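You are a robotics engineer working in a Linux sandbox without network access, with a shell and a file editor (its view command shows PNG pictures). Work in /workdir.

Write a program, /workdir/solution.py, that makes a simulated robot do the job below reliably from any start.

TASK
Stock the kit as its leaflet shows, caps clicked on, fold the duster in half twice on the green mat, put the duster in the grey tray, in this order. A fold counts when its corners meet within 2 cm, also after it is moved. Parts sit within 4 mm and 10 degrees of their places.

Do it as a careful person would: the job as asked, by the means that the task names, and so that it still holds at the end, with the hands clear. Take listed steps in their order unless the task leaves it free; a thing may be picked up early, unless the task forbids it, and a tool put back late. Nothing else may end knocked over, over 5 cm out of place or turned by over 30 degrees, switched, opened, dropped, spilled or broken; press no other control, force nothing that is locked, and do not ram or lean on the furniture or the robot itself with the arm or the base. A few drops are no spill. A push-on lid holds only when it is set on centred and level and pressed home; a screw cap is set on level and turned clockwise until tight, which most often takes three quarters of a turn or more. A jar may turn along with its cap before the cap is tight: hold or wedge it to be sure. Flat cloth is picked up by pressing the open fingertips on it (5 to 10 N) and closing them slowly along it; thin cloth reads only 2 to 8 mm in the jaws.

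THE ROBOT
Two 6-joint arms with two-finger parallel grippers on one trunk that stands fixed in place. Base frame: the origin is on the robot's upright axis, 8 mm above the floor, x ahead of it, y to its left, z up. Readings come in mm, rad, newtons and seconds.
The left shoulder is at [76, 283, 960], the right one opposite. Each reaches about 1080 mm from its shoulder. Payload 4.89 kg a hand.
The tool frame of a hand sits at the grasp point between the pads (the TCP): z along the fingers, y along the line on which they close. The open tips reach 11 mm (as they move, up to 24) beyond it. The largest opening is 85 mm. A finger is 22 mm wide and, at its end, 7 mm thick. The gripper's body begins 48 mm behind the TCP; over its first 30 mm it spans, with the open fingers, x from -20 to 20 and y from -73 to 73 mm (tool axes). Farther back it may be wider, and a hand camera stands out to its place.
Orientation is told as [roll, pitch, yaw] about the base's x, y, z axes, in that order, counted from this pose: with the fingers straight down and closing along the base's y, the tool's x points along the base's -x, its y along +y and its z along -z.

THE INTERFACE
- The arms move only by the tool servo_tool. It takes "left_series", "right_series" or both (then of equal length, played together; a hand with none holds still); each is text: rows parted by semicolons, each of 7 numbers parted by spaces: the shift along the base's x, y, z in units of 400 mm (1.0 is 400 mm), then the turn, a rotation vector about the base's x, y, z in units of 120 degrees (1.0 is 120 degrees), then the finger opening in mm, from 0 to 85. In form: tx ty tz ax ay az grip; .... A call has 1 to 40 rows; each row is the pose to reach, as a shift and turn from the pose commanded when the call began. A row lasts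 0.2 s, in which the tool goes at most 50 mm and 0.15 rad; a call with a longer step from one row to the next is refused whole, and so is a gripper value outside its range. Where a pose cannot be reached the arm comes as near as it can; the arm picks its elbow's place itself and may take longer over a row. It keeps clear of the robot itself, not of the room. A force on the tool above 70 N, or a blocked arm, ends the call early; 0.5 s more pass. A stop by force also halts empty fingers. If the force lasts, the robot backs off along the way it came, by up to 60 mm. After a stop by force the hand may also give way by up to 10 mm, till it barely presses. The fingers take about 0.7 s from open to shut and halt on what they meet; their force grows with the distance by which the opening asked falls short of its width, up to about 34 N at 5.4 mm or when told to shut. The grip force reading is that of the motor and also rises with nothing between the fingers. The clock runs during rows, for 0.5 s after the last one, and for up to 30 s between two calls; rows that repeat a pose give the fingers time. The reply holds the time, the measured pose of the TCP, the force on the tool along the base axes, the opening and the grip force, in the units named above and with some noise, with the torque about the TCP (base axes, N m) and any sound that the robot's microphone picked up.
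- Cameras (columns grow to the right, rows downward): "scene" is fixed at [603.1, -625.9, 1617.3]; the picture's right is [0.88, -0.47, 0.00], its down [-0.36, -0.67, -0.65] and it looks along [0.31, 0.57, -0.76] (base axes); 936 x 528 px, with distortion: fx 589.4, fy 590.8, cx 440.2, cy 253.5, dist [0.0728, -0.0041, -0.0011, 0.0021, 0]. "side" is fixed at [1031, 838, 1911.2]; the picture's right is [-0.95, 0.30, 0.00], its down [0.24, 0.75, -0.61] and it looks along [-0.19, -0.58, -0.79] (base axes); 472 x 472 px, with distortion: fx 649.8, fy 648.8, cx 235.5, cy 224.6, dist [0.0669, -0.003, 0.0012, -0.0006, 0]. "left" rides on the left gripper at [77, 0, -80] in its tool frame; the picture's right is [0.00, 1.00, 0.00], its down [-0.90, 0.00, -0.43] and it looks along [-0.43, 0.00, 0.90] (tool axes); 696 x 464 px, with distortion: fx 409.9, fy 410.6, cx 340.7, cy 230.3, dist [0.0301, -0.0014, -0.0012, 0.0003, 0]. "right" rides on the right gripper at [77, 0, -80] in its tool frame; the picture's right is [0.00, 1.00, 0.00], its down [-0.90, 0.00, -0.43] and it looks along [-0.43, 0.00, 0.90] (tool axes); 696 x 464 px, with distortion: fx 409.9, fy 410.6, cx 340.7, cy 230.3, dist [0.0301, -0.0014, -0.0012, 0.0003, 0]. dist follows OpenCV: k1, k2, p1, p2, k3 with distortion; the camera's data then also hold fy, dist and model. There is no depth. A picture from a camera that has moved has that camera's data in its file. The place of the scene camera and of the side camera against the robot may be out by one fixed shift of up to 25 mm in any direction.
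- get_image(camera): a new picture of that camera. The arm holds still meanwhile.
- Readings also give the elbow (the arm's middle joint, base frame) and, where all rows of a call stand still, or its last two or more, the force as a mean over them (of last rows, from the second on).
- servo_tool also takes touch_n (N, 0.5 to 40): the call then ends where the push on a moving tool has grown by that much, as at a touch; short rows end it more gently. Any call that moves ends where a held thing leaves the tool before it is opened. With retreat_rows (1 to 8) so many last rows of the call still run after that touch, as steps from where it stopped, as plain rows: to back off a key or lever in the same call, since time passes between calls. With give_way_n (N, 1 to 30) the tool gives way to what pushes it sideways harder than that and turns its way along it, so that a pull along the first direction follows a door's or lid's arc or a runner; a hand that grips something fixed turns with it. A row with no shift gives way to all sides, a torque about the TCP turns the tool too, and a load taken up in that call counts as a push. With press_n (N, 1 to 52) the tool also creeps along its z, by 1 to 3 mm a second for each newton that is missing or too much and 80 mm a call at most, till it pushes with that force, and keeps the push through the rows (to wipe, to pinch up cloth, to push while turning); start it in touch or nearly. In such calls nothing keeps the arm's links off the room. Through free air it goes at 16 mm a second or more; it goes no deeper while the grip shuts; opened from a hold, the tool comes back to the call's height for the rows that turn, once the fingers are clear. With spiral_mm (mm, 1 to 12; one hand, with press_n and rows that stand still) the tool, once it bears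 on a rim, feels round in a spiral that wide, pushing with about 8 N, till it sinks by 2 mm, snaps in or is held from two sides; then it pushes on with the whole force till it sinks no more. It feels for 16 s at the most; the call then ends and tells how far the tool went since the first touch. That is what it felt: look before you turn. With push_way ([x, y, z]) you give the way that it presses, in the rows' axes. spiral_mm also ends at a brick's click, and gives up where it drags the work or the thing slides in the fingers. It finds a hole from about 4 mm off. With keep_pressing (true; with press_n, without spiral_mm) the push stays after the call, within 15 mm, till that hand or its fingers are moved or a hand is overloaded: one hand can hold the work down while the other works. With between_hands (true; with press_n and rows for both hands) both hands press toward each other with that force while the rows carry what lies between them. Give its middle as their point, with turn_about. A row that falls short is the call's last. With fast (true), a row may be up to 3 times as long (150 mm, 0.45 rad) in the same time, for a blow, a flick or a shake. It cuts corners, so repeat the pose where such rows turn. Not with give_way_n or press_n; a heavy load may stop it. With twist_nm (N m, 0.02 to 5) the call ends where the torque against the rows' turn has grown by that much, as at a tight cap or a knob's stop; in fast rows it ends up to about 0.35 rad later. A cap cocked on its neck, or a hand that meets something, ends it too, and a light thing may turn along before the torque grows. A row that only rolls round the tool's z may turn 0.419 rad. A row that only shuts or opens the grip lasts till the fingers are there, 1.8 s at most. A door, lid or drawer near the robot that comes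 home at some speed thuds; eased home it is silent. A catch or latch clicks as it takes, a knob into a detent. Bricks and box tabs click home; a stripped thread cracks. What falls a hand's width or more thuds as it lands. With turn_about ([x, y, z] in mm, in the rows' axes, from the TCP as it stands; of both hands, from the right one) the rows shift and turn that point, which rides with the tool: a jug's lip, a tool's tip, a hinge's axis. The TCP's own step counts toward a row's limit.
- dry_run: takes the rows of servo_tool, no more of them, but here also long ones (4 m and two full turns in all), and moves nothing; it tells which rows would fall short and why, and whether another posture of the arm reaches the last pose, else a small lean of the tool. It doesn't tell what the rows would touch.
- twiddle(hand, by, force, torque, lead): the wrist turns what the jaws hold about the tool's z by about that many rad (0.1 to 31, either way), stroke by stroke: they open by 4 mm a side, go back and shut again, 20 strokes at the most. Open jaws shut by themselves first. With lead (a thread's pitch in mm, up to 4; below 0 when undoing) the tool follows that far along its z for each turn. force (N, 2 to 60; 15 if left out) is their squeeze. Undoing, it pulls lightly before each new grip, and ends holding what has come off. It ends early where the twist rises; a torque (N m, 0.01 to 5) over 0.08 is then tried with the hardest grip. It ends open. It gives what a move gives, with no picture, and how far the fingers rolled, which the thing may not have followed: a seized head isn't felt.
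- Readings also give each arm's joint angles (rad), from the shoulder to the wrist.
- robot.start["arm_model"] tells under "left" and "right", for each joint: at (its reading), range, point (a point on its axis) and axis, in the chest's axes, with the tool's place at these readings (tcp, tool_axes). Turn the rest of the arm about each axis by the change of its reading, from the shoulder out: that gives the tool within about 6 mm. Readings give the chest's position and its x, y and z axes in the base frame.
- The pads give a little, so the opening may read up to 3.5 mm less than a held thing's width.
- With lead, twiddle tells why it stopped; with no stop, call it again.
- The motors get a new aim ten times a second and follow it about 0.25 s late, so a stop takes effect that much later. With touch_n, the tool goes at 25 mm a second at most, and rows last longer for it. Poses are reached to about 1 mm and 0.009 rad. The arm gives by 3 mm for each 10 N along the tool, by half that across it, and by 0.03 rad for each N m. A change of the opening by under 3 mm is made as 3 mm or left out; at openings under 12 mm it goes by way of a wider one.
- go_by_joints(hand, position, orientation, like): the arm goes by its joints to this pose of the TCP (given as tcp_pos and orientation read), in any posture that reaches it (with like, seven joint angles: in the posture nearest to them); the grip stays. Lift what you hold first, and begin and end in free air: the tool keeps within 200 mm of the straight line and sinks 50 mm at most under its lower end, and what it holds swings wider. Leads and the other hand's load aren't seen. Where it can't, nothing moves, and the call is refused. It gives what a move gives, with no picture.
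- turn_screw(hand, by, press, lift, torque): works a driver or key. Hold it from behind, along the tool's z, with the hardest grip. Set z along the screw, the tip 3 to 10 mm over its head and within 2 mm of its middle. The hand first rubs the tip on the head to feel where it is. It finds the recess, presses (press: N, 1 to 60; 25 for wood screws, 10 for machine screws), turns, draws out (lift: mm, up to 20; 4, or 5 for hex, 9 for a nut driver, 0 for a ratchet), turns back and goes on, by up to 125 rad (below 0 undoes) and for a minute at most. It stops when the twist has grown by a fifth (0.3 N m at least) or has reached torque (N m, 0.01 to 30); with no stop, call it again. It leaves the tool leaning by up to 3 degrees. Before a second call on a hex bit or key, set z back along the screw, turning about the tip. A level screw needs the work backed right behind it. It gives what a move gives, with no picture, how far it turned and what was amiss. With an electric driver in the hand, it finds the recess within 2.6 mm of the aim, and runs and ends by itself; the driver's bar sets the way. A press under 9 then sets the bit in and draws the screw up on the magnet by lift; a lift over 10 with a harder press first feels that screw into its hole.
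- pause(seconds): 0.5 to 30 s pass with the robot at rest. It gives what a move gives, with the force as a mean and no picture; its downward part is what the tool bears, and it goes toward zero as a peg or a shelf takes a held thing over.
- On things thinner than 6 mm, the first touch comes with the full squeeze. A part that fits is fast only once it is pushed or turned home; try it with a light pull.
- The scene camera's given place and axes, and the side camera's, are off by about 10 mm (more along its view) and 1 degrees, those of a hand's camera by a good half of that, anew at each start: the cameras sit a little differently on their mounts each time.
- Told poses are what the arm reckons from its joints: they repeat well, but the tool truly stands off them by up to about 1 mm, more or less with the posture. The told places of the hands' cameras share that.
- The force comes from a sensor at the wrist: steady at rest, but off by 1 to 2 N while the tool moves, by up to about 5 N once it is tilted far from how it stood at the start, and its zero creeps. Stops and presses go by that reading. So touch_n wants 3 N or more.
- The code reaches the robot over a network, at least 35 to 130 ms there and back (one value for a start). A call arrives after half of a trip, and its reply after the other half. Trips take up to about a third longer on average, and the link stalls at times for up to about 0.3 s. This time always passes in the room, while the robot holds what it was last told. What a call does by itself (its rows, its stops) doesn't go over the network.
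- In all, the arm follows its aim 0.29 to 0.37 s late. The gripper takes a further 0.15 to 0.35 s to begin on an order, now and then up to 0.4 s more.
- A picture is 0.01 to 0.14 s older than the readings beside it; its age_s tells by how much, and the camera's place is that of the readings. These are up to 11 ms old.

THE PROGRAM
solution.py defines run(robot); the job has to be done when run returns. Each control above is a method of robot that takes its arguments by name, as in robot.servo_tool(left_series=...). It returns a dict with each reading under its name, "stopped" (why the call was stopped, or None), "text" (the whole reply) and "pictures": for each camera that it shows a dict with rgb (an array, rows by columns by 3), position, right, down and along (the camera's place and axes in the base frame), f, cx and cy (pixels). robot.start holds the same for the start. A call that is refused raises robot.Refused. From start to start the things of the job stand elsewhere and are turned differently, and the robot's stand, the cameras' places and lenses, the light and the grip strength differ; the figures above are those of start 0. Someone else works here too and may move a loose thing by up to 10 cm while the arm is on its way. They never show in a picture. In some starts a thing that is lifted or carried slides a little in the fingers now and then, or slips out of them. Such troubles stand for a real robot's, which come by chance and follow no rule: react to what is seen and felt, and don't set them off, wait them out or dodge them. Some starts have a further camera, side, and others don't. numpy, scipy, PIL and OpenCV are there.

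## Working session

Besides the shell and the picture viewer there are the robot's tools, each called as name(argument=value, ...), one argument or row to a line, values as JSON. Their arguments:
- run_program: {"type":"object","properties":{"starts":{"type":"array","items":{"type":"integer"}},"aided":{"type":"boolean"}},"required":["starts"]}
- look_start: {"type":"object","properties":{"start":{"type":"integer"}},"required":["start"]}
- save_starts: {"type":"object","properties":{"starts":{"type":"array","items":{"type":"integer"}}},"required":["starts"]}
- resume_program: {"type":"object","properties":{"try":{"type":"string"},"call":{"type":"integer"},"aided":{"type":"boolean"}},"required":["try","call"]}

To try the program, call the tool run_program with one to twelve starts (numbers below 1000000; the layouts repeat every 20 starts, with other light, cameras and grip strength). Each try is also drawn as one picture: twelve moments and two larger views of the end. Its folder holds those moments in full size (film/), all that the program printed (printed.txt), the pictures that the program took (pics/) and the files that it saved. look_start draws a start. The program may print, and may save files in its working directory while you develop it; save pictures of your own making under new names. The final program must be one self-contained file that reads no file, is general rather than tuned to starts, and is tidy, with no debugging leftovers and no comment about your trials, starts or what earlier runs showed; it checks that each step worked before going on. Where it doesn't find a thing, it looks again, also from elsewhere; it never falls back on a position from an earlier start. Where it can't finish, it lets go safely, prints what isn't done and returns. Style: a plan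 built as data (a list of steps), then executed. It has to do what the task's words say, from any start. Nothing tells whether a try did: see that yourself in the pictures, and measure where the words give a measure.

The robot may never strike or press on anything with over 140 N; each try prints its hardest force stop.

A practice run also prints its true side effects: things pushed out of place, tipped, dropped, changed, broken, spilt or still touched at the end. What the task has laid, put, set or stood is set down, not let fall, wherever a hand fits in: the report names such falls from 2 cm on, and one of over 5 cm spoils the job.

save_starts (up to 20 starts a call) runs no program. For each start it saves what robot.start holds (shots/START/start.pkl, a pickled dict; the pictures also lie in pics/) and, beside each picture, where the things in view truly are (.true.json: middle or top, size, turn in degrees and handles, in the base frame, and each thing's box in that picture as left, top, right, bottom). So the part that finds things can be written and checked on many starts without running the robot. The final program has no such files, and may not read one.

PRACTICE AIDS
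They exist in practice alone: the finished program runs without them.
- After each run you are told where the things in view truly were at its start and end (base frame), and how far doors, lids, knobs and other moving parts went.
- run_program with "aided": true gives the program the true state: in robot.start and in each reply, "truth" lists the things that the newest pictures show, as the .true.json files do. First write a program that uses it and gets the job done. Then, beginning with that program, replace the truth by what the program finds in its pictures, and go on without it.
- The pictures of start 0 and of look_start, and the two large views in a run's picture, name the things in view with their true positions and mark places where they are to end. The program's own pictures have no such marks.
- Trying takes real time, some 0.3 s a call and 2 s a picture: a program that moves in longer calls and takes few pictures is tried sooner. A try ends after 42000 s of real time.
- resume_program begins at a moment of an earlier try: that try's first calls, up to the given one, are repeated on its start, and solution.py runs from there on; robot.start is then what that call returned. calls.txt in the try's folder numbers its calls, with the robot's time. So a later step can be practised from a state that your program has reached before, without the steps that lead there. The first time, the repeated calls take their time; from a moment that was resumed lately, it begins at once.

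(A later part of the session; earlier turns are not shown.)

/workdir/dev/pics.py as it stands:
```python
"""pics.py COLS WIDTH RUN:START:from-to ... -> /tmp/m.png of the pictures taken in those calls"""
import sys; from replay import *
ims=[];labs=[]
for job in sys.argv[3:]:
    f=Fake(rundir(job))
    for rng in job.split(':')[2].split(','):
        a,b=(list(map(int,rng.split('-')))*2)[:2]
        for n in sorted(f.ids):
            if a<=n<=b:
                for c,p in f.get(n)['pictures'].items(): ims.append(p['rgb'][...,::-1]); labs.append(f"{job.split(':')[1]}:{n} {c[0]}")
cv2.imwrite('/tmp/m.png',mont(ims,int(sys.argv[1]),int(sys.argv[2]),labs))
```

```bash
cd /workdir; cat src/40_parts.py src/50_plan.py src/90_run.py
```

```text
# --------------------------------------------------------------------------------- the parts

@dataclass(frozen=True)
class Kind:
    """A sort of part. Its coloured body and its head are (height, radius) pairs from its foot."""
    name: str
    colour: str
    body: tuple
    head: tuple
    keep_free: float
    sunk: float = 0

    @property
    def radius(self):
        return max(radius for _, radius in self.body)

    @property
    def barrel(self):
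        return max(height for height, radius in self.body if radius > 0.8 * self.radius)

    @property
    def length(self):
        return (self.body + self.head)[-1][0]


HOLDER_FLOOR = 6
NECK = ((68, 6.2), (78, 6.2), (80, 4.1))
BRISTLES = ((88, 5), (104, 5.5))
FLASK = ((0, 15), (1.5, 16), (60, 16), (68, 8))
HANDLE = ((0, 6), (1.5, 7), (75, 7), (78, 6))
WHITE = Kind("white bottle", "white", FLASK, NECK, 38)
TEAL = Kind("teal bottle", "teal", FLASK, NECK, 38)
TUBE = Kind("swab tube", "purple", ((0, 11), (1.5, 12), (60, 12), (68, 7.7)), NECK, 38)
SOFT = Kind("red brush", "red", HANDLE, BRISTLES, 50, 22)
BRASS = Kind("yellow brush", "yellow", HANDLE, BRISTLES, 50, 22)
PEN = Kind("pen", "black", ((0, 8), (1.5, 9), (78, 9)), ((86, 5.5), (98, 1)), 50, 22)
CAP = Kind("bottle cap", "orange", ((0, 10.5), (1, 11), (16, 11), (18, 9.5)), (), 1.5)
PEN_CAP = Kind("pen cap", "blue", ((0, 9), (21, 9), (25, 7.3)), (), -1)
SOCKETS = [Kind("socket", "dark", ((0, radius),), (), 0) for radius in SOCKET_RADIUS]


@dataclass(eq=False)
class Part:
    """A part whose pose has its origin at the foot and z toward the head."""
    kind: Kind
    pose: Pose

    @property
    def upright(self):
        return self.pose.axis[2] > 0.95

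    @property
    def middle(self):
        return self.pose(Z * self.kind.barrel / 2)

    def reversed(self):
        return Part(self.kind, self.pose.turned(np.pi * self.pose.R[:, 0], self.middle))

    def body(self, sunk):
        """What shows of the body when it stands that deep in a hole, with the gap round it."""
        mouth = [(sunk, self.kind.radius + 1)] if sunk else []
        return self.pose(lathe(mouth + [ring for ring in self.kind.body if ring[0] >= sunk], 48))

    def solid(self):
        return self.pose(lathe(self.kind.body + self.kind.head))


def floor_at(kit, points):
    """The height of what a thing would rest on there: table, tray or socket block."""
    x, y, _ = np.moveaxis(kit.inverse(points), -1, 0)
    block = ROW[2] * (np.abs(x - ROW[0]) < 33)
    return kit.p[2] + (np.abs(y) < 120) * np.where(np.abs(x) < 118, TRAY_FLOOR, block)


def likeness(shots, kind, feet, axis, sunk):
    """For trial places of a part, how well its colour fills its outline and ends there."""
    spots = [(share, angle) for share in (0, 0.25, 0.5, 0.75, 1) for angle in (0, np.pi)]
    spots += [(0, -np.pi * k / 4) for k in (1, 2, 3)]
    spots += [] if kind.head else [(1, np.pi * k / 4) for k in (1, 2, 3)]
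    shares, angles = np.array(spots).T[..., None, None]
    spine = feet + axis * (sunk + shares * (kind.barrel - sunk))
    contrasts = []
    for shot in shots:
        sight = unit(spine[4] - shot.pose.p)
        across = unit(np.cross(axis, sight))
        across, along = across * np.cos(angles), np.cross(sight, across) * np.sin(angles)
        rim = spine + kind.radius * (across + along * np.abs(sight @ axis)[:, None])
        mask, outward = shot.mask(kind.colour), 2.5 * (across + along)
        rays, top = rim + outward - shot.pose.p, spine[8] - shot.pose.p
        slope = rays @ axis + 1e-9
        behind_top = norm(rays * (top @ axis / slope)[..., None] - top, axis=-1) < kind.radius + 1
        contrast = shot.at(mask, rim - outward) - shot.at(mask, rim + outward)
        contrasts.append(np.where(behind_top, np.nan, contrast))
    contrasts = np.vstack(contrasts)
    return np.nansum(contrasts, 0) / (np.isfinite(contrasts).sum(0) + 0.7 * len(spots))


def body_images(shots, part):
    """Each picture with the mask of a part's body, less what its own head may cover."""
    head = part.pose(lathe([(part.kind.body[-1][0], 5), *part.kind.head]))
    return [(shot.rgb, np.where(shot.cover(head) & bool(part.kind.head), np.nan,
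                                shot.mask(part.kind.colour))) for shot in shots]


def refine(shots, part, sunk, spread, reaches=(8, 4, 2)):
    """The part moved onto its outline in the pictures, and the fit, 1 for one whole outline."""
    solids, images = [part.pose.inverse(part.body(sunk))], body_images(shots, part)
    if part.kind.head is NECK:
        solids.append(lathe(NECK))
        images += [(shot.rgb, shot.mask("white")) for shot in shots]

    def pose_at(numbers):
        return part.pose.turned(numbers[3:] / 1000, part.middle) + numbers[:3]

    def model(numbers):
        return [shot.project(pose_at(numbers)(solid)) for solid in solids for shot in shots]

    numbers, seen = fit_outlines(model, images, spread, reaches)
    return Part(part.kind, pose_at(numbers)), norm(seen[:len(shots)])


STANDING = np.array([5, 5, 1e-3, 1e-3, 1e-3, 1e-3])
HELD = np.array([3, 3, 0.3, 60, 60, 1e-3])
LYING = np.array([5, 5, 0.3, 20, 20, 200])


def sharpen(shots, part):
    """Refines the pose of a loose part."""
    if abs(part.pose.axis[2]) > 0.95:
        return refine(shots, part, part.kind.sunk, STANDING)
    return refine(shots, part, 0, LYING)


def spot_parts(shots, kit, kind, count, area):
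    """Up to count loose parts of a kind at the given spots, standing or lying, likeliest first."""
    ground = area * LEVEL + Z * floor_at(kit, area)[:, None]
    half = kind.barrel / 2
    stances = [(Z * (half + HOLDER_FLOOR * bool(kind.sunk)), [Z], kind.sunk),
               (Z * kind.radius, toward(np.arange(0, np.pi, 3 / (half + kind.radius))), 0)]
    trials = []
    for rise, directions, sunk in stances:
        hits = np.array([shot.at(shot.mask(kind.colour), ground + rise) for shot in shots])
        middles = (ground + rise)[np.nansum(hits, 0) > 0.45 * np.isfinite(hits).sum(0) + 0.3]
        for axis in directions if len(middles) else []:
            feet, axes = middles - axis * half, np.tile(axis, (len(middles), 1))
            trials.append(np.c_[likeness(shots, kind, feet, axis, sunk), feet, axes, middles])
    trials, found = np.vstack(trials or [np.zeros((0, 10))]), []
    trials = trials[np.argsort(-trials[:, 0])]
    while len(found) < count + 3 and len(trials) and trials[0, 0] > 0.22:
        scores, (feet, axes, middles) = trials[:, 0], np.hsplit(trials[:, 1:], 3)
        close = norm(middles - middles[0], axis=1) < 1.8 * kind.radius
        best_of_each_stance = np.flatnonzero(close)[np.unique(axes[close, 2], return_index=True)[1]]
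        rivals = [(scores[n], *sharpen(shots, Part(kind, Pose(feet[n], turn(swing(Z, axes[n]))))))
                  for n in best_of_each_stance]
        score, part, fit = max(rivals, key=lambda rival: rival[0] * rival[2])
        found.append((score * min(fit, 1) * (1.3 if part.upright else 1), part))
        trials = trials[~close]
    found.sort(key=lambda item: -item[0])
    return [part for merit, part in found[:count] if merit > 0.25]


# ------------------------------------------------------------------------ obstacles and grasps

# Ways to close in on a part: the play between it and the open fingers, how far off their middle
# it lies, and how far their closing line slants.
APPROACHES = [(12, 0, 0), (6, 0, 0), (6, -3, 0), (6, 3, 0),
              (6, 0, -0.13), (6, 0, 0.13), (6, 0, -0.24), (6, 0, 0.24)]
LEAVE_PLAY = 4


def hand_points(opening):
    """Points all over the hand and its camera, in the tool's frame."""
    housings = [((-56, -30), (-18, 18), (-122, -85)), ((62, 102), (-22, 22), (-120, -82)),
                ((38, 62), (-10, 10), (-130, -108))]
    points = [lathe([(-height, 38) for height in range(104, 243, 12)], 24)]
    for index, box in enumerate(finger_boxes(opening) + housings):
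        spacing = 4 if index < 4 else 9
        grid = lattice(*(np.linspace(a, b, 2 + int(abs(b - a) / spacing)) for a, b in box))
        points.append(grid[((grid == grid.min(0)) | (grid == grid.max(0))).any(1)])
    return np.vstack(points)


WRIST_SHELL = lathe([(-62, 0), (-57, 25), (-44, 44), (-25, 57), (0, 62)], 16)


def arm_points(hand, pose, local):
    """The hand's points at a pose, with the undersides of the wrist joints."""
    points = pose(local) - 8 * Z * (local[:, 2:] < -30)
    return np.vstack([points, *(joint + WRIST_SHELL for joint in wrist(hand, pose)[0])])


def disc(radius):
    return cv2.getStructuringElement(cv2.MORPH_ELLIPSE, (2 * radius + 1,) * 2)


def opened(mask, radius):
    """The mask without its pieces narrower than a disc."""
    return cv2.morphologyEx(mask.astype(np.uint8), cv2.MORPH_OPEN, disc(radius)) > 0


class Relief:
    """Heights over the table, in cells of 1 mm laid out along the kit's axes."""
    XS, YS = np.arange(-300, 520), np.arange(-300, 620)

    def __init__(self, frame, heights=None):
        self.frame = frame
        flat = np.zeros((len(self.XS), len(self.YS)), np.uint8)
        self.heights = flat if heights is None else heights

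    def cells(self, points):
        cells = (self.frame.inverse(points)[:, :2] - [self.XS[0], self.YS[0]]).round()
        return np.clip(cells, 0, np.subtract(self.heights.shape, 1)).astype(np.int32)

    def footprint(self, points):
        hull = cv2.convexHull(np.ascontiguousarray(self.cells(points)[:, ::-1]))
        return cv2.fillConvexPoly(np.zeros_like(self.heights), hull, 1)

    def add(self, points):
        height = np.uint8(np.clip(points[:, 2].max() - self.frame.p[2], 0, 255))
        self.heights = np.maximum(self.heights, self.footprint(points) * height)

    def widened(self, margin):
        return Relief(self.frame, cv2.dilate(self.heights, disc(margin)))

    def depth(self, points):
        """How deep the deepest of the points lies; below zero where all are clear."""
        return np.max(self.heights[tuple(self.cells(points).T)] + self.frame.p[2] - points[:, 2])


def known_relief(kit, parts):
    """The kit and the given parts."""
    relief = Relief(kit)
    for box in (((118, 182), (-120, 120), [ROW[2]]), ((-118, -109), (-120, 120), [27]),
                ((109, 118), (-120, 120), [27]), ((-118, 118), (112, 120), [27]),
                ((-118, 118), (-120, -112), [27])):
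        relief.add(kit(lattice(*box)))
    for part in parts:
        profile = part.kind.body + part.kind.head
        for piece in zip(profile) if part.upright else [profile]:
            relief.add(part.pose(lathe(piece)))
    return relief


def clutter_relief(shots, kit, parts):
    """Other things, from where no picture shows bare table: low, large, or the leaning leaflet."""
    relief = Relief(kit)
    ground = kit(lattice(relief.XS[::2], relief.YS[::2], [0])).reshape(len(relief.XS) // 2, -1, 3)

    def views(*colours):
        return np.array([shot.at(sum(map(shot.mask, colours)), ground) for shot in shots])

    bare = views("table", "green", "pink")
    covered = np.isfinite(bare).any(0) & ~np.any([opened(view > 0.5, 1) for view in bare], 0)
    covered &= np.cumsum(np.any([opened(view > 0.9, 4) for view in bare], 0), 0) > 0
    for own in (kit(lattice([-125, 205], [-128, 126], [0])), *(part.solid() for part in parts)):
        covered &= relief.footprint(own)[::2, ::2] == 0
    low = opened(covered, 4)
    large = opened(~opened(~low, 8), 20)
    paper = large & (np.cumsum(large & opened((views("white") > 0.5).any(0), 3), 0) > 0)
    heights = np.maximum(low * 32, np.where(paper, 4 * np.cumsum(large, 0), 110 * large))
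    heights = np.pad(np.minimum(heights, 255)[1:-1, 1:-1], 1).astype(np.uint8)
    relief = Relief(kit, heights.repeat(2, 0).repeat(2, 1))
    held = [part.pose.p for part in parts if part.kind.sunk and part.upright
            and floor_at(kit, part.pose.p) == kit.p[2]]
    if len(held) > 1:
        block = lattice([-26, 26], [-23, 23], [24]) @ turn(Z * bearing(held[0] - held[-1])).T
        relief.add(np.vstack([foot + block for foot in held]))
    return relief


class Room:
    """What the left arm has to keep clear of."""

    def __init__(self, kit, parts, clutter):
        known = known_relief(kit, parts)
        self.layers = [(known.widened(margin), price)
                       for margin, price in ((0, np.inf), (2, 6), (4, 4), (8, 3), (15, 1))]
        self.layers += [(clutter.widened(margin), price) for margin, price in ((2, 15), (15, 3))]

    def price(self, pose, local):
        points = arm_points("left", pose, local)
        return sum(price for relief, price in self.layers if relief.depth(points) > 0)

    def lift_needed(self, points):
        return max(relief.depth(points) for relief, _ in self.layers) + 15


@dataclass
class Grasp:
    """A part's pose in the tool's frame, and the tool's poses where it takes and leaves it."""
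    price: float = np.inf
    opening: float = OPEN
    hold: Pose = None
    take: Pose = None
    leave: Pose = None


def tool_axes(axis, pitched, slant=0):
    """The tool's axes that close across a part, held at that pitch, and point down enough."""
    if abs(axis[2]) > 0.95:
        closing = unit(np.cross(axis, toward(np.radians(np.arange(0, 360, 6)))))
    else:
        closing = unit(np.cross(axis, [Z, -Z])) @ turn(axis * slant)
    axes = np.stack([np.cross(closing, axis), closing, 0 * closing + axis], -1) @ pitched.T
    return axes[axes[:, 2, 2] < -0.5]


def hold_pose(kind, pitched, ups, higher):
    """Where a part sits in the fingers, so that their tips clear what it rests on at both ends."""
    tip, axis = tip_reach(2 * kind.radius), pitched[:, 2]
    corners = lattice([-11, 11], [-kind.radius - 10, kind.radius + 10], [tip])
    centre, along = Z * (tip - 10), kind.barrel / 2
    for up in sorted(ups, key=lambda up: abs(up @ axis)):
        above = np.max((centre - corners) @ up)
        if abs(up @ axis) < 0.95:
            centre = centre - up * (X + Z) * max(0, above - kind.radius + 1.5)
        else:
            along = kind.keep_free + higher + above if up @ axis > 0 else kind.length - 1.5 - above
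    return Pose(centre - axis * along, pitched)


def cheapest(room, axes, foot, hold, local, bound):
    """Of the tool poses with those axes that have the part at foot, the best one and its price."""
    poses = Pose(foot - axes @ hold.p, axes)
    _, stretch, roll = wrist("left", poses)
    stretch = np.maximum(stretch, wrist("left", poses + Z * 70)[1] - 8)
    prices = 6 * np.arccos(np.minimum(-axes[:, 2, 2], 1)) ** 2 + 0.5 * np.abs(roll)
    prices += np.maximum(stretch - 770, 0) / 35
    cramped = wrist("left", poses + -75 * poses.axis)[1] < MIN_STRETCH
    prices[cramped | (stretch > MAX_STRETCH) | (np.abs(roll) > MAX_ROLL)] = np.inf
    best = np.inf, None
    for index in np.argsort(prices):
        if prices[index] >= min(best[0], bound):
            break
        pose = Pose(poses.p[index], axes[index])
        price = prices[index] + room.price(pose, local)
        best = (price, pose) if price < best[0] else best
    return best


def plan_grasp(room, part, goal, room_at_goal):
    """The grasp with the most room and least lean that brings a part to the goal."""
    best, width = Grasp(), 2 * part.kind.radius
    narrow = hand_points(width + LEAVE_PLAY)
    heights = (0, 5, 10) if part.kind.head else (0, 3)
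    for higher, (play, aside, slant) in product(heights, APPROACHES):
        surcharge = (higher + 12 - play) / 3 + 2 * abs(aside) + 100 * abs(slant)
        wide = hand_points(width + play)
        for pitch in sorted(np.radians(np.arange(-180, 180, 5)), key=abs):
            pitched, bound = turn(Y * (np.pi - pitch)), best.price - surcharge
            takes, leaves = tool_axes(part.pose.axis, pitched, slant), tool_axes(goal.axis, pitched)
            if bound < 0 or not (len(takes) and len(leaves)):
                continue
            hold = hold_pose(part.kind, pitched, [takes[0, 2], leaves[0, 2]], higher)
            first, take = cheapest(room, takes, part.pose.p, hold + Y * aside, wide, bound)
            if first < bound:
                second, leave = cheapest(room_at_goal, leaves, goal.p, hold, narrow, bound - first)
                if first + second < bound:
                    best = Grasp(first + second + surcharge, width + play, hold, take, leave)
    return best


# ---------------------------------------------------------------------------------- the plan

# The parts in the leaflet's order, each with its socket, counted from the left.
LEAFLET = [(WHITE, 0), (TEAL, 1), (TUBE, 2), (CAP, 0), (CAP, 1), (CAP, 2),
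           (SOFT, 3), (BRASS, 4), (PEN, 5), (PEN_CAP, 5)]
TRIES = 4


@dataclass(frozen=True)
class Step:
    """One thing to do. Its action checks its own outcome; its worker tidies up after a setback."""
    aim: str
    worker: Bench | Duster
    action: Callable
    arguments: tuple = ()


def build_plan(rig):
    bench = Bench(rig)
    duster = Duster(rig, bench)
    return [
        Step("find the kit", bench, bench.locate),
        *(Step(f"fit the {kind.name} at socket {index + 1}", bench,
               bench.cap if kind in CAP_SEAT else bench.stand, (kind, index))
          for kind, index in LEAFLET),
        Step("find the duster", duster, duster.find),
        Step("fold the duster in half", duster, duster.fold_once),
        Step("fold the duster in half again", duster, duster.fold_again),
        Step("lay the duster in the tray", duster, duster.stow),
    ]


def execute(step, troubles):
    """Tries a step, letting go and looking afresh after each setback; tells whether it worked."""
    for attempt in range(TRIES):
        try:
            if attempt:
                step.worker.recover()
            step.action(*step.arguments)
            return True
        except troubles as trouble:
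            print(f"Setback in the step '{step.aim}': {trouble}")
            with suppress(*troubles):
                step.worker.let_go()
    return False


def run(robot):
    rig, troubles = Rig(robot), (Setback, robot.Refused)
    plan = build_plan(rig)
    while plan and execute(plan[0], troubles):
        plan.pop(0)
    rig.withdraw()
    print(f"Not done: {'; '.join(step.aim for step in plan)}." if plan else "The job is done.")
```

```bash
cd /workdir; cat src/60_bench.py; cat dev/c.sh dev/c_common.py dev/full.py dev/c1.py dev/tail_common.py
```

```text
# ---------------------------------------------------------------------------------- stocking

STOCK = {WHITE: 1, TEAL: 1, TUBE: 1, SOFT: 1, BRASS: 1, PEN: 1, CAP: 3, PEN_CAP: 1}
CAP_SEAT = {CAP: 68, PEN_CAP: 78}
SURVEY_VIEWS = [(200, 100, 0.35, -0.5), (200, 330, 0.35, 0.5), (20, 330, 0.35, 1.0),
                (-150, 300, 0.25, 0.6), (-150, 100, 0.3, -0.6), (20, 120, 0.35, -0.8)]
FURTHER_VIEWS = [(-100, -150, 0.4, -0.5), (180, -150, 0.5, 0.0)]
NEAR_SHIFTS = lattice(np.arange(-15, 16, 1.5), np.arange(-15, 16, 1.5), np.arange(-45, 46, 15))
FAR_SHIFTS = lattice(np.arange(-120, 121, 4), np.arange(-120, 121, 4), np.arange(-400, 401, 50))
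REGRASP_PRICE = 4
FAIR_FIT = 0.33


def bore_shade(shot, cap):
    """How bright the middle of a cap's foot is against its rim; NaN where that is not in view."""
    middle, rim = cap.pose(lathe([(0, 1), (0, 3)])), cap.pose(lathe([(0, cap.kind.radius - 2)]))
    facing = unit(cap.pose.p - shot.pose.p) @ cap.pose.axis
    if facing > 0.3 and shot.at(shot.mask(cap.kind.colour), rim).mean() > 0.7:
        brightness = shot.rgb.max(2)
        return np.median(shot.at(brightness, middle)) / np.median(shot.at(brightness, rim))
    return np.nan


def head_contrast(shot, part):
    """How much the place of a lying part's head stands out from what is beside it."""
    spine = part.pose(Z * np.linspace(part.kind.body[-1][0] + 3, part.kind.length - 3, 8)[:, None])
    beside = 11 * unit(np.cross(part.pose.axis, part.middle - shot.pose.p))
    left, middle, right = (shot.at(shot.rgb, spine + side * beside) for side in (-1, 0, 1))
    return np.nansum(np.minimum(norm(middle - left, axis=1), norm(middle - right, axis=1)))


class Bench:
    """The kit and its parts as last seen, and the left hand's work on them."""

    def __init__(self, rig):
        self.rig = rig
        self.kit = self.clutter = self.held = self.taken_at = None
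        self.loose, self.stacks = [], [[] for _ in SOCKET_Y]

    def locate(self):
        """Finds the kit and calibrates both hands' cameras on its empty sockets."""
        self.rig.park("right")
        kit = search_kit(self.rig)
        self.rig.park("left")
        calibrate(self.rig, "right", kit)
        self.rig.park("right")
        self.kit = calibrate(self.rig, "left", kit)
        self.clutter = Relief(self.kit)

    def seat(self, kind, index):
        foot = [ROW[0], SOCKET_Y[index], SOCKET_FLOOR + CAP_SEAT.get(kind, 0)]
        return Part(kind, Pose(self.kit(foot), self.kit.R))

    def fitted(self, but=None):
        return [self.seat(kind, index) for index, stack in enumerate(self.stacks) if index != but
                for kind in stack]

    def room(self, but_part=None, but_socket=None):
        parts = [part for part in self.loose if part is not but_part] + self.fitted(but_socket)
        return Room(self.kit, parts, self.clutter)

    def lift_needed(self, room, pose):
        local = hand_points(self.rig.opening["left"])
        local = np.vstack([local, self.held.solid()]) if self.held else local
        return room.lift_needed(arm_points("left", pose, local))

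    def travel(self, goal):
        """Rises as far as the way calls for, crosses over and comes down to the goal."""
        now, room = self.rig.pose("left"), self.room()
        level = max(pose.p[2] + self.lift_needed(room, pose)
                    for pose in trace({"left": [now, goal]}, 15)["left"])
        above = [pose + Z * (level - pose.p[2]) for pose in (now, goal) if level > pose.p[2] + 1]
        self.rig.go("left", *(in_range("left", pose) for pose in above), goal, step=35)

    def look_from(self, pose):
        self.travel(in_range("left", pose + Z * max(self.lift_needed(self.room(), pose), 0)))
        shot = self.rig.look("left")
        if self.held:
            shot.hidden |= shot.cover(self.rig.pose("left")(self.held.solid()))
        return shot

    def look_at(self, target, distance, tilt, side=0.0):
        return self.look_from(self.rig.view_pose("left", target, distance, tilt, side, side))

    def survey(self):
        """Finds the loose parts and what else stands about; looks farther if some are missing."""
        self.rig.opening["left"] = OPEN
        wanted, shots = Counter(STOCK) - Counter(part.kind for part in self.fitted()), []
        for views, rightmost in ((SURVEY_VIEWS, -150), (FURTHER_VIEWS, -290)):
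            shots += [self.look_at(self.kit([x, y, 20]), 380, *view) for x, y, *view in views]
            for shot, part in product(shots, self.fitted()):
                shot.hidden |= shot.cover(part.solid())
            area = self.kit(lattice(np.arange(-220, 400, 2), np.arange(rightmost, 470, 2), [0]))
            self.loose = [part for kind, count in wanted.items()
                          for part in spot_parts(shots, self.kit, kind, count, area)]
            self.clutter = clutter_relief(shots, self.kit, self.loose)
            if len(self.loose) == wanted.total():
                break

    def track_kit(self, shot, shifts, index=None):
        """Follows the kit by what its sockets show, one above all; gives how well each fits."""
        row = self.kit + self.kit.R @ ROW
        tops = [self.seat(stack[-1], slot) if stack else Part(SOCKETS[slot], row + row.R @ Y * y)
                for slot, (stack, y) in enumerate(zip(self.stacks, SOCKET_Y))]
        depths = [max(row.p[2] - top.pose.p[2], 0) for top in tops]
        bodies = [row.inverse(top.body(sunk)) for top, sunk in zip(tops, depths)]
        spins, scores = turn(Z * shifts[:, 2:] / 1000), 0
        for top, sunk in zip(tops, depths):
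            feet = row(spins @ row.inverse(top.pose.p) + shifts * LEVEL)
            scores += likeness([shot], top.kind, feet, Z, sunk)

        def row_at(numbers):
            return row.nudged(np.r_[numbers * LEVEL, numbers * Z])

        rough = shifts[scores.argmax()]
        images = [body_images([shot], Part(top.kind, row_at(rough) @ row.inverse @ top.pose))[0]
                  for top in tops]
        numbers, seen = fit_outlines(
            lambda numbers: [shot.project(row_at(numbers)(body)) for body in bodies], images,
            np.ptp(shifts, 0) / 4, (6, 3, 2), rough, [1 + 2 * (slot == index) for slot in range(6)])
        if (np.median(seen) if index is None else seen[index]) > FAIR_FIT:
            self.kit = row_at(numbers) @ row.inverse @ self.kit
        return seen

    def check_socket(self, index, axes):
        """Tells whether a socket looks as it should from close by, the tool having those axes."""
        top = self.kit(ROW + Y * SOCKET_Y[index] + Z * 35 * bool(self.stacks[index]))
        poses = [Pose(top - axes @ [10, aside, 115], axes) for aside in (-40, 40)]
        return any(self.track_kit(self.look_from(pose), NEAR_SHIFTS, index)[index] > FAIR_FIT
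                   for pose in sorted(poses, key=lambda pose: wrist("left", pose)[1]))

    def review(self):
        """Finds the kit afresh, also where it was moved; gives how well each socket fits."""
        for distance, shifts in ((270, NEAR_SHIFTS), (380, FAR_SHIFTS)):
            seen = self.track_kit(self.look_at(self.kit(ROW), distance, 0.5), shifts)
            if np.median(seen) > FAIR_FIT:
                return seen
        raise Setback("the kit is not to be seen")

    def orient(self, part):
        """The part, with its foot at the end where a close look shows it."""
        if part.kind.head and part.upright:
            return part
        if part.kind.head:
            shot = self.look_at(part.middle, 230, 0.2)
            ends = [sharpen([shot], end)[0] for end in (part, part.reversed())]
            return max(ends, key=lambda end: head_contrast(shot, end))
        outward = turn(-Z * bearing(part.middle - SHOULDER["left"]))
        ends = sorted([part, part.reversed()], key=lambda end: (Z - X) @ outward @ end.pose.axis)
        for tilt, end in product((0.25, 0.45) if part.upright else (0.7, 0.45), ends):
            side = 0 if part.upright else bearing(outward @ end.pose.axis)
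            shot = self.look_at(end.pose.p, 200, tilt, side)
            end = sharpen([shot], end)[0]
            if np.isfinite(shade := bore_shade(shot, end)):
                return end if shade < 0.73 else sharpen([shot], end.reversed())[0]
        raise Setback(f"the {part.kind.name} is not where it was")

    def holding(self):
        return self.held and -4 < self.rig.width("left") - 2 * self.held.kind.radius < 2.5

    def take(self, part, grasp):
        """Looks once more from close by, closes on the part and checks that it is in the jaws."""
        rig, name = self.rig, part.kind.name
        if not grasp.hold:
            raise Setback(f"there is no way to grasp the {name}")
        rig.opening["left"] = grasp.opening
        self.travel(grasp.take + -75 * grasp.take.axis)
        seen, fit = sharpen([rig.look("left")], part)
        if fit < FAIR_FIT:
            raise Setback(f"the {name} is not where it was")
        take = seen.pose @ part.pose.inverse @ grasp.take
        if not rig.follow({"left": [take + -60 * take.axis, take]}, touch_n=6):
            rig.settle("left", 0 * Z, take.p)
        elif norm(rig.pose("left").p - take.p) > 3:
            raise Setback(f"the hand met something on its way to the {name}")
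        rig.grip("left", 2 * part.kind.radius - 7)
        self.taken_at = rig.pose("left")
        self.held = Part(part.kind, self.taken_at.inverse @ take @ grasp.hold)
        self.held.pose += -Y * self.held.middle
        if not self.holding():
            raise Setback(f"the {name} is not in the jaws")
        self.loose.remove(part)
        rig.go("left", self.taken_at + Z * 25, step=10)

    def check_hold(self, axes):
        """Sees how the part sits in the fingers; gives the tool's axes that have it upright."""
        shot, hand = self.rig.look("left"), self.rig.pose("left")
        part = Part(self.held.kind, hand @ self.held.pose)
        part, fit = refine([shot], part, 0, HELD, (12, 6, 3, 2))
        if fit > FAIR_FIT:
            self.held.pose = hand.inverse @ part.pose
        return turn(swing(axes @ self.held.pose.axis, Z)) @ axes

    def lower(self, axes, foot, depth):
        """Lines the held part up depth above its place and lets it down till it touches."""
        rig, point = self.rig, self.held.pose.p
        entry = Pose(foot - axes @ point + Z * (depth + 5), axes)
        self.travel(entry + Z * 18)
        if not rig.follow({"left": [entry]}, touch_n=4):
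            rig.settle("left", point, entry(point))
            if not rig.shift("left", -Z * (depth + 12), touch_n=4):
                raise Setback(f"the {self.held.kind.name} found nothing to rest on")
        if not self.holding():
            raise Setback(f"the {self.held.kind.name} has slipped out")

    def height_over(self, place):
        return self.rig.pose("left")(self.held.pose.p)[2] - place[2]

    def release(self):
        self.rig.relax("left")
        self.rig.grip("left", max(2 * self.held.kind.radius, self.rig.width("left")) + LEAVE_PLAY)
        self.held = None
        self.rig.shift("left", -55 * self.rig.pose("left").axis, step=20)

    def route(self, part, index):
        """The grasp for a part, and where to lay it in the tray if it is better taken twice."""
        room, goal = self.room(part), (self.seat(part.kind, index).pose, self.room(part, index))
        grasp, stage = plan_grasp(room, part, *goal), None
        best = grasp.price - REGRASP_PRICE
        for axis in toward(np.arange(8) * np.pi / 4) if best > 8 and not part.upright else []:
            foot = self.kit([-30, 0, TRAY_FLOOR + part.kind.radius]) - axis * part.kind.length / 2
            laid = Part(part.kind, Pose(foot, turn(swing(Z, axis))))
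            first = plan_grasp(room, part, laid.pose, room)
            if (price := first.price + plan_grasp(room, laid, *goal).price) < best:
                best, grasp, stage = price, first, laid
        return grasp, stage

    def fetch(self, kind, index):
        """Takes a part so that it can go to its seat; gives the tool's axes there."""
        for _ in range(3):
            if kind not in (part.kind for part in self.loose):
                self.survey()
            number = next((n for n, part in enumerate(self.loose) if part.kind is kind), None)
            if number is None:
                raise Setback(f"no {kind.name} is to be seen")
            part = self.loose[number] = self.orient(self.loose[number])
            grasp, stage = self.route(part, index)
            self.take(part, grasp)
            if not stage:
                return grasp.leave.R
            self.lower(grasp.leave.R, stage.pose.p, 2)
            self.release()
            self.loose.insert(0, stage)
        raise Setback(f"the {kind.name} cannot be turned upright")

    def insert(self, kind, index, depth, snug):
        """Brings a part to its seat, which is that deep, and works it down to within snug of it."""
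        rig, axes = self.rig, self.fetch(kind, index)
        for _ in range(3):
            if not self.check_socket(index, axes):
                self.review()
                continue
            foot = self.seat(kind, index).pose.p
            rig.clicked = False
            self.lower(axes, foot, depth)
            if self.height_over(foot) > 4:
                rig.shift("left", -Z * (depth + 6), step=4, touch_n=10)
            for spiral in (7, 9):
                if self.height_over(foot) > snug and not rig.clicked:
                    rig.press("left", 8, spiral_mm=spiral)
            if self.height_over(foot) <= snug or rig.clicked:
                self.release()
                self.stacks[index].append(kind)
                return self.confirm(index, axes)
            if abs(depth - self.height_over(foot)) < 8:
                self.held.pose += self.held.pose.axis * (depth - 1 - self.height_over(foot))
            rig.shift("left", 25 * Z)
            axes = self.check_hold(axes) if kind.head else axes
        raise Setback(f"the {kind.name} does not go into its place")

    def confirm(self, index, axes):
        """Makes sure that the part last put in a socket is there."""
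        if not self.check_socket(index, axes) and self.review()[index] < FAIR_FIT:
            raise Setback(f"the {self.stacks[index].pop().name} is not in its place")

    def press_home(self, index):
        """Presses on a cap with the shut fingertips, harder each time, till it clicks."""
        rig, cap = self.rig, self.seat(self.stacks[index][-1], index)
        above = cap.pose(Z * (cap.kind.length + 15))
        axes = turn(Z * bearing(above - SHOULDER["left"])) @ DOWN
        axes = within_reach("left", Pose(above + Z * tip_reach(0), axes), above).R
        tip = axes @ [np.clip(-100 * axes[2, 0], -6.5, 6.5), 0, tip_reach(0) - 4.5] - 4.5 * Z
        rig.opening["left"] = 0
        self.travel(Pose(above - tip, axes))
        rig.settle("left", tip @ axes, above)
        for force in (24, 40):
            if not rig.clicked:
                rest = (rig.pose("left").p + tip - above)[2] + 35
                rig.shift("left", -Z * rest, step=3, touch_n=force)
        if not rig.clicked:
            rig.press("left", 50)
        rig.shift("left", 30 * Z, step=8)
        self.confirm(index, axes)

    def stand(self, kind, index):
        """Stands a part in its socket."""
        if kind not in self.stacks[index]:
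            self.insert(kind, index, ROW[2] - SOCKET_FLOOR, 14)

    def cap(self, kind, index):
        """Sets a cap on the part in a socket and clicks it on."""
        if kind not in self.stacks[index]:
            self.insert(kind, index, self.stacks[index][0].length - CAP_SEAT[kind], 6.5)
        for _ in range(2):
            if not self.rig.clicked:
                self.press_home(index)
        if not self.rig.clicked:
            raise Setback(f"the {kind.name} has not clicked")

    def let_go(self):
        """Puts back what the hand still holds and draws the hand clear."""
        if self.holding():
            with suppress(Setback):
                self.lower(self.taken_at.R, self.taken_at(self.held.pose.p), self.held.kind.sunk)
        if self.held:
            self.release()
        else:
            self.rig.shift("left", -40 * self.rig.pose("left").axis)

    def recover(self):
        if self.kit:
            self.review()
            self.survey()


#!/bin/bash
cd /workdir/dev; python3 cs.py "$@" | sed -E 's/ \[\[[^ ]*\]\]//g; s/(#[0-9]+\[[^]]*\] SETBACK [0-9]+ the duster does not lie [a-z ]*){2,}/.. /g; s/ N (\[[^ ]*\]) =[0-9]+=/ N\1/g; s/Not done.*/ND/; s/p ([-0-9]+)\.?[0-9]*/p\1/g'
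def dtruth(d):
    L=tfind(G['T'],'duster')
    if not L: return 'no truth'
    t=L[0]; C=d.mat.inverse(np.array(t['own_corners'])); K=d.mat.inverse(np.array(t['corners']))
    D=norm(C[:,None]-C,axis=2); own=d.mat.inverse(d.corners)
    err=[(o-K[norm(K-o,axis=1).argmin()])[:2].round().astype(int).tolist() for o in own]
    return f"own {C.round().astype(int).tolist()} f1 {D[0,3]:.0f} {D[1,2]:.0f} all {D.max():.0f} top {t['top_z']-d.mat.p[2]:.0f} open {t['lies_open']} sides {sides(d.corners).round().astype(int).tolist()} err {err}".replace(', ',',')
@after(Duster,'find')
def _(r,d): m=tfind(G['T'],'green mat'); log('find',G['n'],(d.mat.p-m[0]['top']).round(1) if m else '',round(d.mat_size),round(d.size),dtruth(d))
@after(Duster,'inspect')
def _(r,d,*a): log('insp',G['n'],dtruth(d))
@after(Duster,'pinch')
def _(r,d,hand,*a,**k): log(' pinch',G['n'],hand,d.rig.width(hand),d.mat.inverse(r.p).round())
@after(Duster,'rub')
def _(r,d,hand,gaps,*a):
    if gaps[-1]==0 and d.rig.width(hand)>6: log('  wad',G['n'],hand,d.rig.width(hand))
@after(globals(),'overlap_gap')
def _(r,*a): log('note p',r)

@after(globals(),'notch_near')
def _(r,shot,g,o,s):
    L=tfind(G['T'],'duster'); C=np.array(L[0]['own_corners']) if L else np.zeros((4,3)); W=-np.array([o,s]).T; f=lambda v:str((v@W).round().astype(int).tolist()).replace(' ','')
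    log('note N',f(r[0]-r[1]),'=%.0f='%norm(C[:,None]-C,axis=2).max(),f(C[1:]-C[0]))
@after(globals(),'corner_near')
def _(r,shot,g,o,s): log('note c%d,%d'%((r-g)@o,(r-g)@s))

print=lambda *a:log('SETBACK' if 'Setb' in a[0] else 'note',G['n'],a[0].split("': ")[-1])
_run=run
def run(robot):
    robot=Recorder(robot)
    try: _run(robot); robot.get_image(camera='scene')
    except Exception: log('FAIL',G['n'],traceback.format_exc()[-600:])
    finally: robot.save()
LEAFLET=[]; TRIES=1

import sys,pickle,time,traceback,functools
np.set_printoptions(precision=2,suppress=True,linewidth=200)
G={'T':[],'n':0,'rec':[]}
def log(*a):
    line=' '.join(str(x) for x in a)
    if G.get('replay'): sys.stdout.write(line+'\n'); return
    with open('log.txt','a') as f: f.write(line+'\n')
def tfind(tr,name): return [t for t in tr if t['name']==name]
TN={'white bottle':'contact cleaner bottle','teal bottle':'screen cleaner bottle','swab tube':'swab tube','red brush':'soft brush','yellow brush':'brass brush','pen':'contact pen','bottle cap':'bottle cap','pen cap':'pen cap'}
def terr(part):
    c=part.pose(Z*part.kind.length/2); L=tfind(G['T'],TN[part.kind.name])
    if not L: return 'no truth'
    t=min(L,key=lambda t:norm(t['centre']-c)); return f"{(c-t['centre']).round(1)} tilt {t['tilt']}/{np.degrees(np.arccos(np.clip(part.pose.axis[2],-1,1))):.0f}"+(f" yaw {t['yaw']}/{np.degrees(bearing(part.pose.axis)):.0f}" if t['tilt']>5 else '')
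def brief(r,h='left'):
    extra=[l[:70] for l in r['text'].split('\n') if not l.startswith(('left','right','chest','time_s'))]
    return f"t={r['time_s']} p={r[h+'_tcp_pos']} F={r[h+'_ft_force']} w={r[h+'_gripper_width']} gf={r[h+'_gripper_force']} {extra or ''}"
class Recorder:
    def __init__(s,robot):
        s.robot=robot; s.start=robot.start; s.Refused=robot.Refused; s.note('start',{},robot.start)
    def note(s,name,kw,r):
        if r.get('truth'): G['T']=r['truth']
        G['rec'].append((name,kw,{**r,'pictures':{c:{k:v for k,v in p.items() if k!='rgb'} for c,p in r.get('pictures',{}).items()}}))
        for l in r.get('text','').split('\n') if name!='start' else []:
            if l.startswith('heard') or (l.startswith('stopped') and 'as much as was asked' not in l) or 'went since' in l: log('     !',G['n'],l[:110])
    def __getattr__(s,name):
        def call(**kw):
            G['n']+=1; r=getattr(s.robot,name)(**kw); s.note(name,kw,r); return r
        return call
    def save(s):
        if not G.get('replay'): pickle.dump(G['rec'],open('rec.pkl','wb'))
def after(owner,name):
    def deco(f):
        old=owner[name] if isinstance(owner,dict) else getattr(owner,name)
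        @functools.wraps(old)
        def new(*a,**k):
            r=old(*a,**k); f(r,*a,**k); return r
        owner.__setitem__(name,new) if isinstance(owner,dict) else setattr(owner,name,new)
    return deco
def heldnow(b): return Part(b.held.kind,b.rig.pose('left')@b.held.pose)
def traytruth(kit):
    L=tfind(G['T'],'grey tray'); return (kit.p+4*Z-L[0]['top'],round(np.degrees(bearing(kit.R[:,0]))-L[0]['yaw']-90,1).item()) if L else ''
@after(globals(),'calibrate')
def _(r,rig,hand,kit): log('cal',hand,r.p,rig.trim[hand],rig.gain[hand],*traytruth(r))
@after(Bench,'survey')
def _(r,b,*a): log('survey',G['n'],len(b.loose),'; '.join(f'{p.kind.name} {terr(p)}' for p in b.loose if 'no' in terr(p) or max(abs(float(v)) for v in terr(p)[1:].split(']')[0].split())>2.5) if G['T'] else [p.kind.name for p in b.loose])
@after(Bench,'take')
def _(r,b,part,g): log(' take',G['n'],part.kind.name,'price',round(g.price,1),'lean',*(round(norm(attitude('left',p)[:2]),2) for p in (g.take,g.leave)),terr(heldnow(b)),b.rig.width('left'),b.rig.reply['left_gripper_force'])
@after(Bench,'track_kit')
def _(r,b,shot,sh,i=None): log('  track',G['n'],i,r,*traytruth(b.kit),terr(b.seat(b.stacks[i][-1],i)) if i is not None and b.stacks[i] else '','held '+terr(heldnow(b)) if b.held else '')
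@after(Bench,'check_hold')
def _(r,b,*a): log('  HOLD',G['n'],terr(heldnow(b)))
@after(Bench,'lower')
def _(r,b,axes,foot,*a): log('  lower',G['n'],round(b.height_over(foot),1),terr(heldnow(b)))
@after(globals(),'bore_shade')
def _(r,shot,cap): log('  bore',G['n'],round(float(r),2),terr(cap))
```

```bash
cd /workdir/dev; ls ../runs | tail -15; cat tr.py | head -40; ls ../runs/*065*1016* 2>/dev/null | head; grep -n -E "find|insp|pinch|note|wad" $(ls -d ../runs/*065*1016* ../runs/065/*1016* 2>/dev/null | head -1)/log.txt | tail -30
```

```text
064_start1011
064_start1016
064_start1018
065_start1016
065_start1020
065_start1021
065_start1022
065_start1023
065_start1030
065_start1033
065_start1035
065_start1039
065_start1046
065_start1048
065_start1056
"""tr.py RUN:START:a-b : tips and true corners in the mat frame"""
import sys; from replay import *
S=load('/workdir/solution.py')
def frame(rec):
    m=[t for r in rec for t in r[2].get('truth') or [] if t['name']=='green mat'][0]
    return S.Pose(np.array(m['top']),S.turn(S.Z*np.radians((m['yaw']+45)%90-45)))
def tips(r,h,M):
    R=S.Rotation.from_euler('xyz',r[h+'_orientation']).as_matrix()@S.DOWN
    return M.inverse(np.array(r[h+'_tcp_pos'])+R[:,2]*S.tip_reach(r[h+'_gripper_width']))
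f=lambda v:','.join(f'{x:.0f}' for x in v)
if __name__=='__main__':
  for job in sys.argv[1:]:
    rec=pickle.load(open(rundir(job)+'/rec.pkl','rb')); print(job); M=frame(rec)
    for rng in job.split(':')[2].split(','):
      a,b=(list(map(int,rng.split('-')))*2)[:2]
      for n in range(a,min(b+1,len(rec))):
        name,kw,r=rec[n]
        if name=='get_image' or (name=='pause' and kw['seconds']<1) or kw.get('touch_n'): continue
        t=[t for t in r.get('truth') or [] if t['name']=='duster']
        print(n,name[0],*(f"{h[0]} {f(tips(r,h,M))} w{r[h+'_gripper_width']}" for h in ('left','right') if h+'_series' in kw),'|',*([f(c) for c in M.inverse(t[0]['own_corners'])] if t else ''))
calls.txt
film
film.png
log.txt
pics
printed.txt
rec.pkl
solution.py
58:find 288 [-1.2 -0.6  0.2] 412 331 own [[-194,129,2],[-136,-193,1],[191,-121,1],[136,175,1]] f1 333 335 all 459 top 22 open 0.97 sides [323,332,298,330] err [[1,-3],[1,1],[-2,1],[-2,-2]]
59:note c2,1
60:note c8,2
61: pinch 297 left 3.2 [-30. 155.   0.]
62: pinch 303 right 1.9 [  29. -156.    0.]
63:insp 314 own [[-196,204,3],[-204,-136,3],[-194,-135,1],[-189,198,1]] f1 9 9 all 340 top 10 open 0.51 sides [338,168,333,167] err [[1,-1],[1,1],[0,-3],[0,0]]
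64:note p -1
65:note p 21.5
66: pinch 328 left 1.9 [-200.   34.    0.]
67: pinch 338 right 5.1 [-53.  31.   0.]
68:insp 350 own [[-124,20,1],[-145,9,2],[-151,16,3],[-149,19,1]] f1 25 9 all 28 top 26 open 0.24 sides [159,162,173,164] err [[2,0],[-6,8],[-1,-5],[0,2]]
69:note N [-6,7] =28= [[-21,-11],[-28,-4],[-25,-1]]
71:note c0,-2
72: pinch 364 left 4.3 [-129.  154.    0.]
73:note c-12,2
74: pinch 371 right 4.3 [-11. 143.   0.]
75:insp 381 own [[-108,270,5],[-130,262,8],[-130,259,6],[-128,261,5]] f1 22 4 all 25 top 36 open 0.25 sides [166,163,166,163] err [[0,-1],[1,0],[4,-2],[1,3]]
76:note N [0,0] =25= [[-23,-3],[-24,-6],[-21,-4]]
77:note 387 The job is done.
```

```bash
cd /workdir/dev; python3 tr.py 065:1016:314-352 ; python3 tr.py 065:1020:$(grep -E "^insp" ../runs/065_start1020/log.txt | awk 'NR==1{a=$2} NR==2{print a"-"$2}'); rm -f /tmp/m.png; python3 pics.py 4 500 065:1016:314-352
```

```text
065:1016:314-352
315 s r -201,-308,318 w84.8 | -196,204,3 -205,-136,3 -196,-135,1 -189,198,1
316 s l -159,33,59 w36.5 | -196,204,3 -205,-136,3 -196,-135,1 -189,198,1
319 s l -155,34,21 w36.5 | -196,204,3 -205,-136,3 -196,-135,1 -189,198,1
321 s l -133,32,2 w36.5 | -195,195,4 -201,-129,3 -195,-134,1 -189,198,1
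322 s l -133,33,25 w36.5 | -195,195,4 -201,-129,3 -195,-134,1 -189,198,1
323 s l -164,34,61 w36.5 | -195,195,4 -201,-129,3 -195,-134,1 -189,198,1
326 s l -201,35,16 w36.5 | -195,195,4 -201,-129,3 -195,-134,1 -189,198,1
328 s l -200,34,2 w1.9 | -203,187,4 -212,-115,3 -206,-121,1 -196,189,1
329 s l -196,35,36 w1.9 | -206,180,4 -217,-106,3 -212,-113,1 -199,183,1
332 s l -200,34,8 w1.9 | -205,181,4 -217,-106,3 -212,-113,1 -199,183,1
333 s r 8,28,71 w36.5 | -205,181,4 -217,-106,3 -212,-113,1 -199,183,1
336 s r -54,32,16 w36.5 | -205,181,4 -217,-106,3 -212,-113,1 -199,183,1
338 s r -53,32,2 w5.1 | -200,183,3 -210,-110,3 -210,-112,1 -199,183,1
339 s l -151,-60,169 w1.9 r -2,-62,166 w4.9 | -137,-43,15 -154,-80,20 -158,-80,22 -156,-50,19
340 p | -138,-38,16 -155,-76,20 -159,-75,22 -155,-44,20
341 s l -150,162,12 w1.9 r -1,162,12 w4.9 | -123,16,1 -143,5,2 -150,11,3 -147,14,1
342 s l -150,163,12 w1.9 r -0,162,12 w4.9 | -123,16,1 -143,5,2 -150,11,3 -147,14,1
343 s l -200,169,165 w25.9 r 49,168,165 w25.7 | -125,20,1 -146,9,2 -152,16,3 -150,19,1
344 s l -374,778,305 w25.9 | -125,20,1 -146,9,2 -152,16,3 -150,19,1
345 s r -122,97,276 w85.3 | -125,20,1 -146,9,2 -152,16,3 -150,19,1
348 s r 18,97,277 w85.3 | -125,20,1 -146,9,2 -152,16,3 -150,19,1
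351 s r -92,16,71 w14.3 | -125,20,1 -146,9,2 -152,16,3 -150,19,1
065:1020:329-365
330 s r -300,-346,308 w85.2 | -202,199,3 -197,-141,2 -191,-135,1 -195,196,1
331 s l -158,31,59 w35.5 | -202,199,3 -197,-141,2 -191,-135,1 -195,196,1
334 s l -153,30,19 w35.5 | -202,199,3 -197,-141,2 -191,-135,1 -195,196,1
336 s l -132,30,2 w36.0 | -201,190,3 -195,-132,3 -191,-135,1 -195,196,1
337 s l -131,30,26 w35.5 | -201,191,3 -195,-132,3 -191,-135,1 -195,196,1
338 s l -163,30,58 w35.5 | -201,191,3 -195,-132,3 -191,-135,1 -195,196,1
341 s l -200,30,14 w35.5 | -201,191,3 -195,-132,3 -191,-135,1 -195,196,1
343 s l -200,28,1 w2.9 | -209,179,3 -203,-122,3 -198,-126,1 -203,184,1
344 s l -194,30,35 w2.9 | -210,174,4 -208,-114,2 -203,-117,1 -205,179,1
347 s l -201,30,6 w2.9 | -211,177,3 -208,-115,3 -203,-117,1 -205,179,1
348 s r 10,34,69 w35.5 | -211,177,3 -208,-115,3 -203,-117,1 -205,179,1
351 s r -52,33,15 w35.5 | -211,177,3 -208,-115,3 -203,-117,1 -205,179,1
353 s r -51,33,2 w3.6 | -204,179,3 -200,-120,2 -201,-119,1 -203,179,1
354 s l -150,-60,168 w2.4 r -0,-60,165 w3.6 | -157,-46,21 -161,-90,25 -156,-81,23 -153,-49,18
355 p | -157,-37,21 -162,-87,25 -157,-78,23 -152,-40,19
356 s l -151,164,11 w2.4 r -0,165,11 w3.6 | -150,23,1 -154,11,4 -151,14,3 -146,16,2
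357 s l -150,165,11 w2.4 r -0,166,10 w3.6 | -150,23,1 -153,11,5 -150,14,3 -146,16,2
358 s l -202,170,163 w25.6 r 49,171,164 w26.4 | -155,37,1 -163,27,5 -157,27,3 -153,29,2
359 s l -279,754,296 w25.6 | -155,37,1 -163,27,5 -157,27,3 -153,29,2
360 s r -121,100,274 w84.8 | -155,37,1 -163,27,5 -157,27,3 -153,29,2
363 s r 19,99,275 w84.8 | -155,37,1 -163,27,5 -157,27,3 -153,29,2
```

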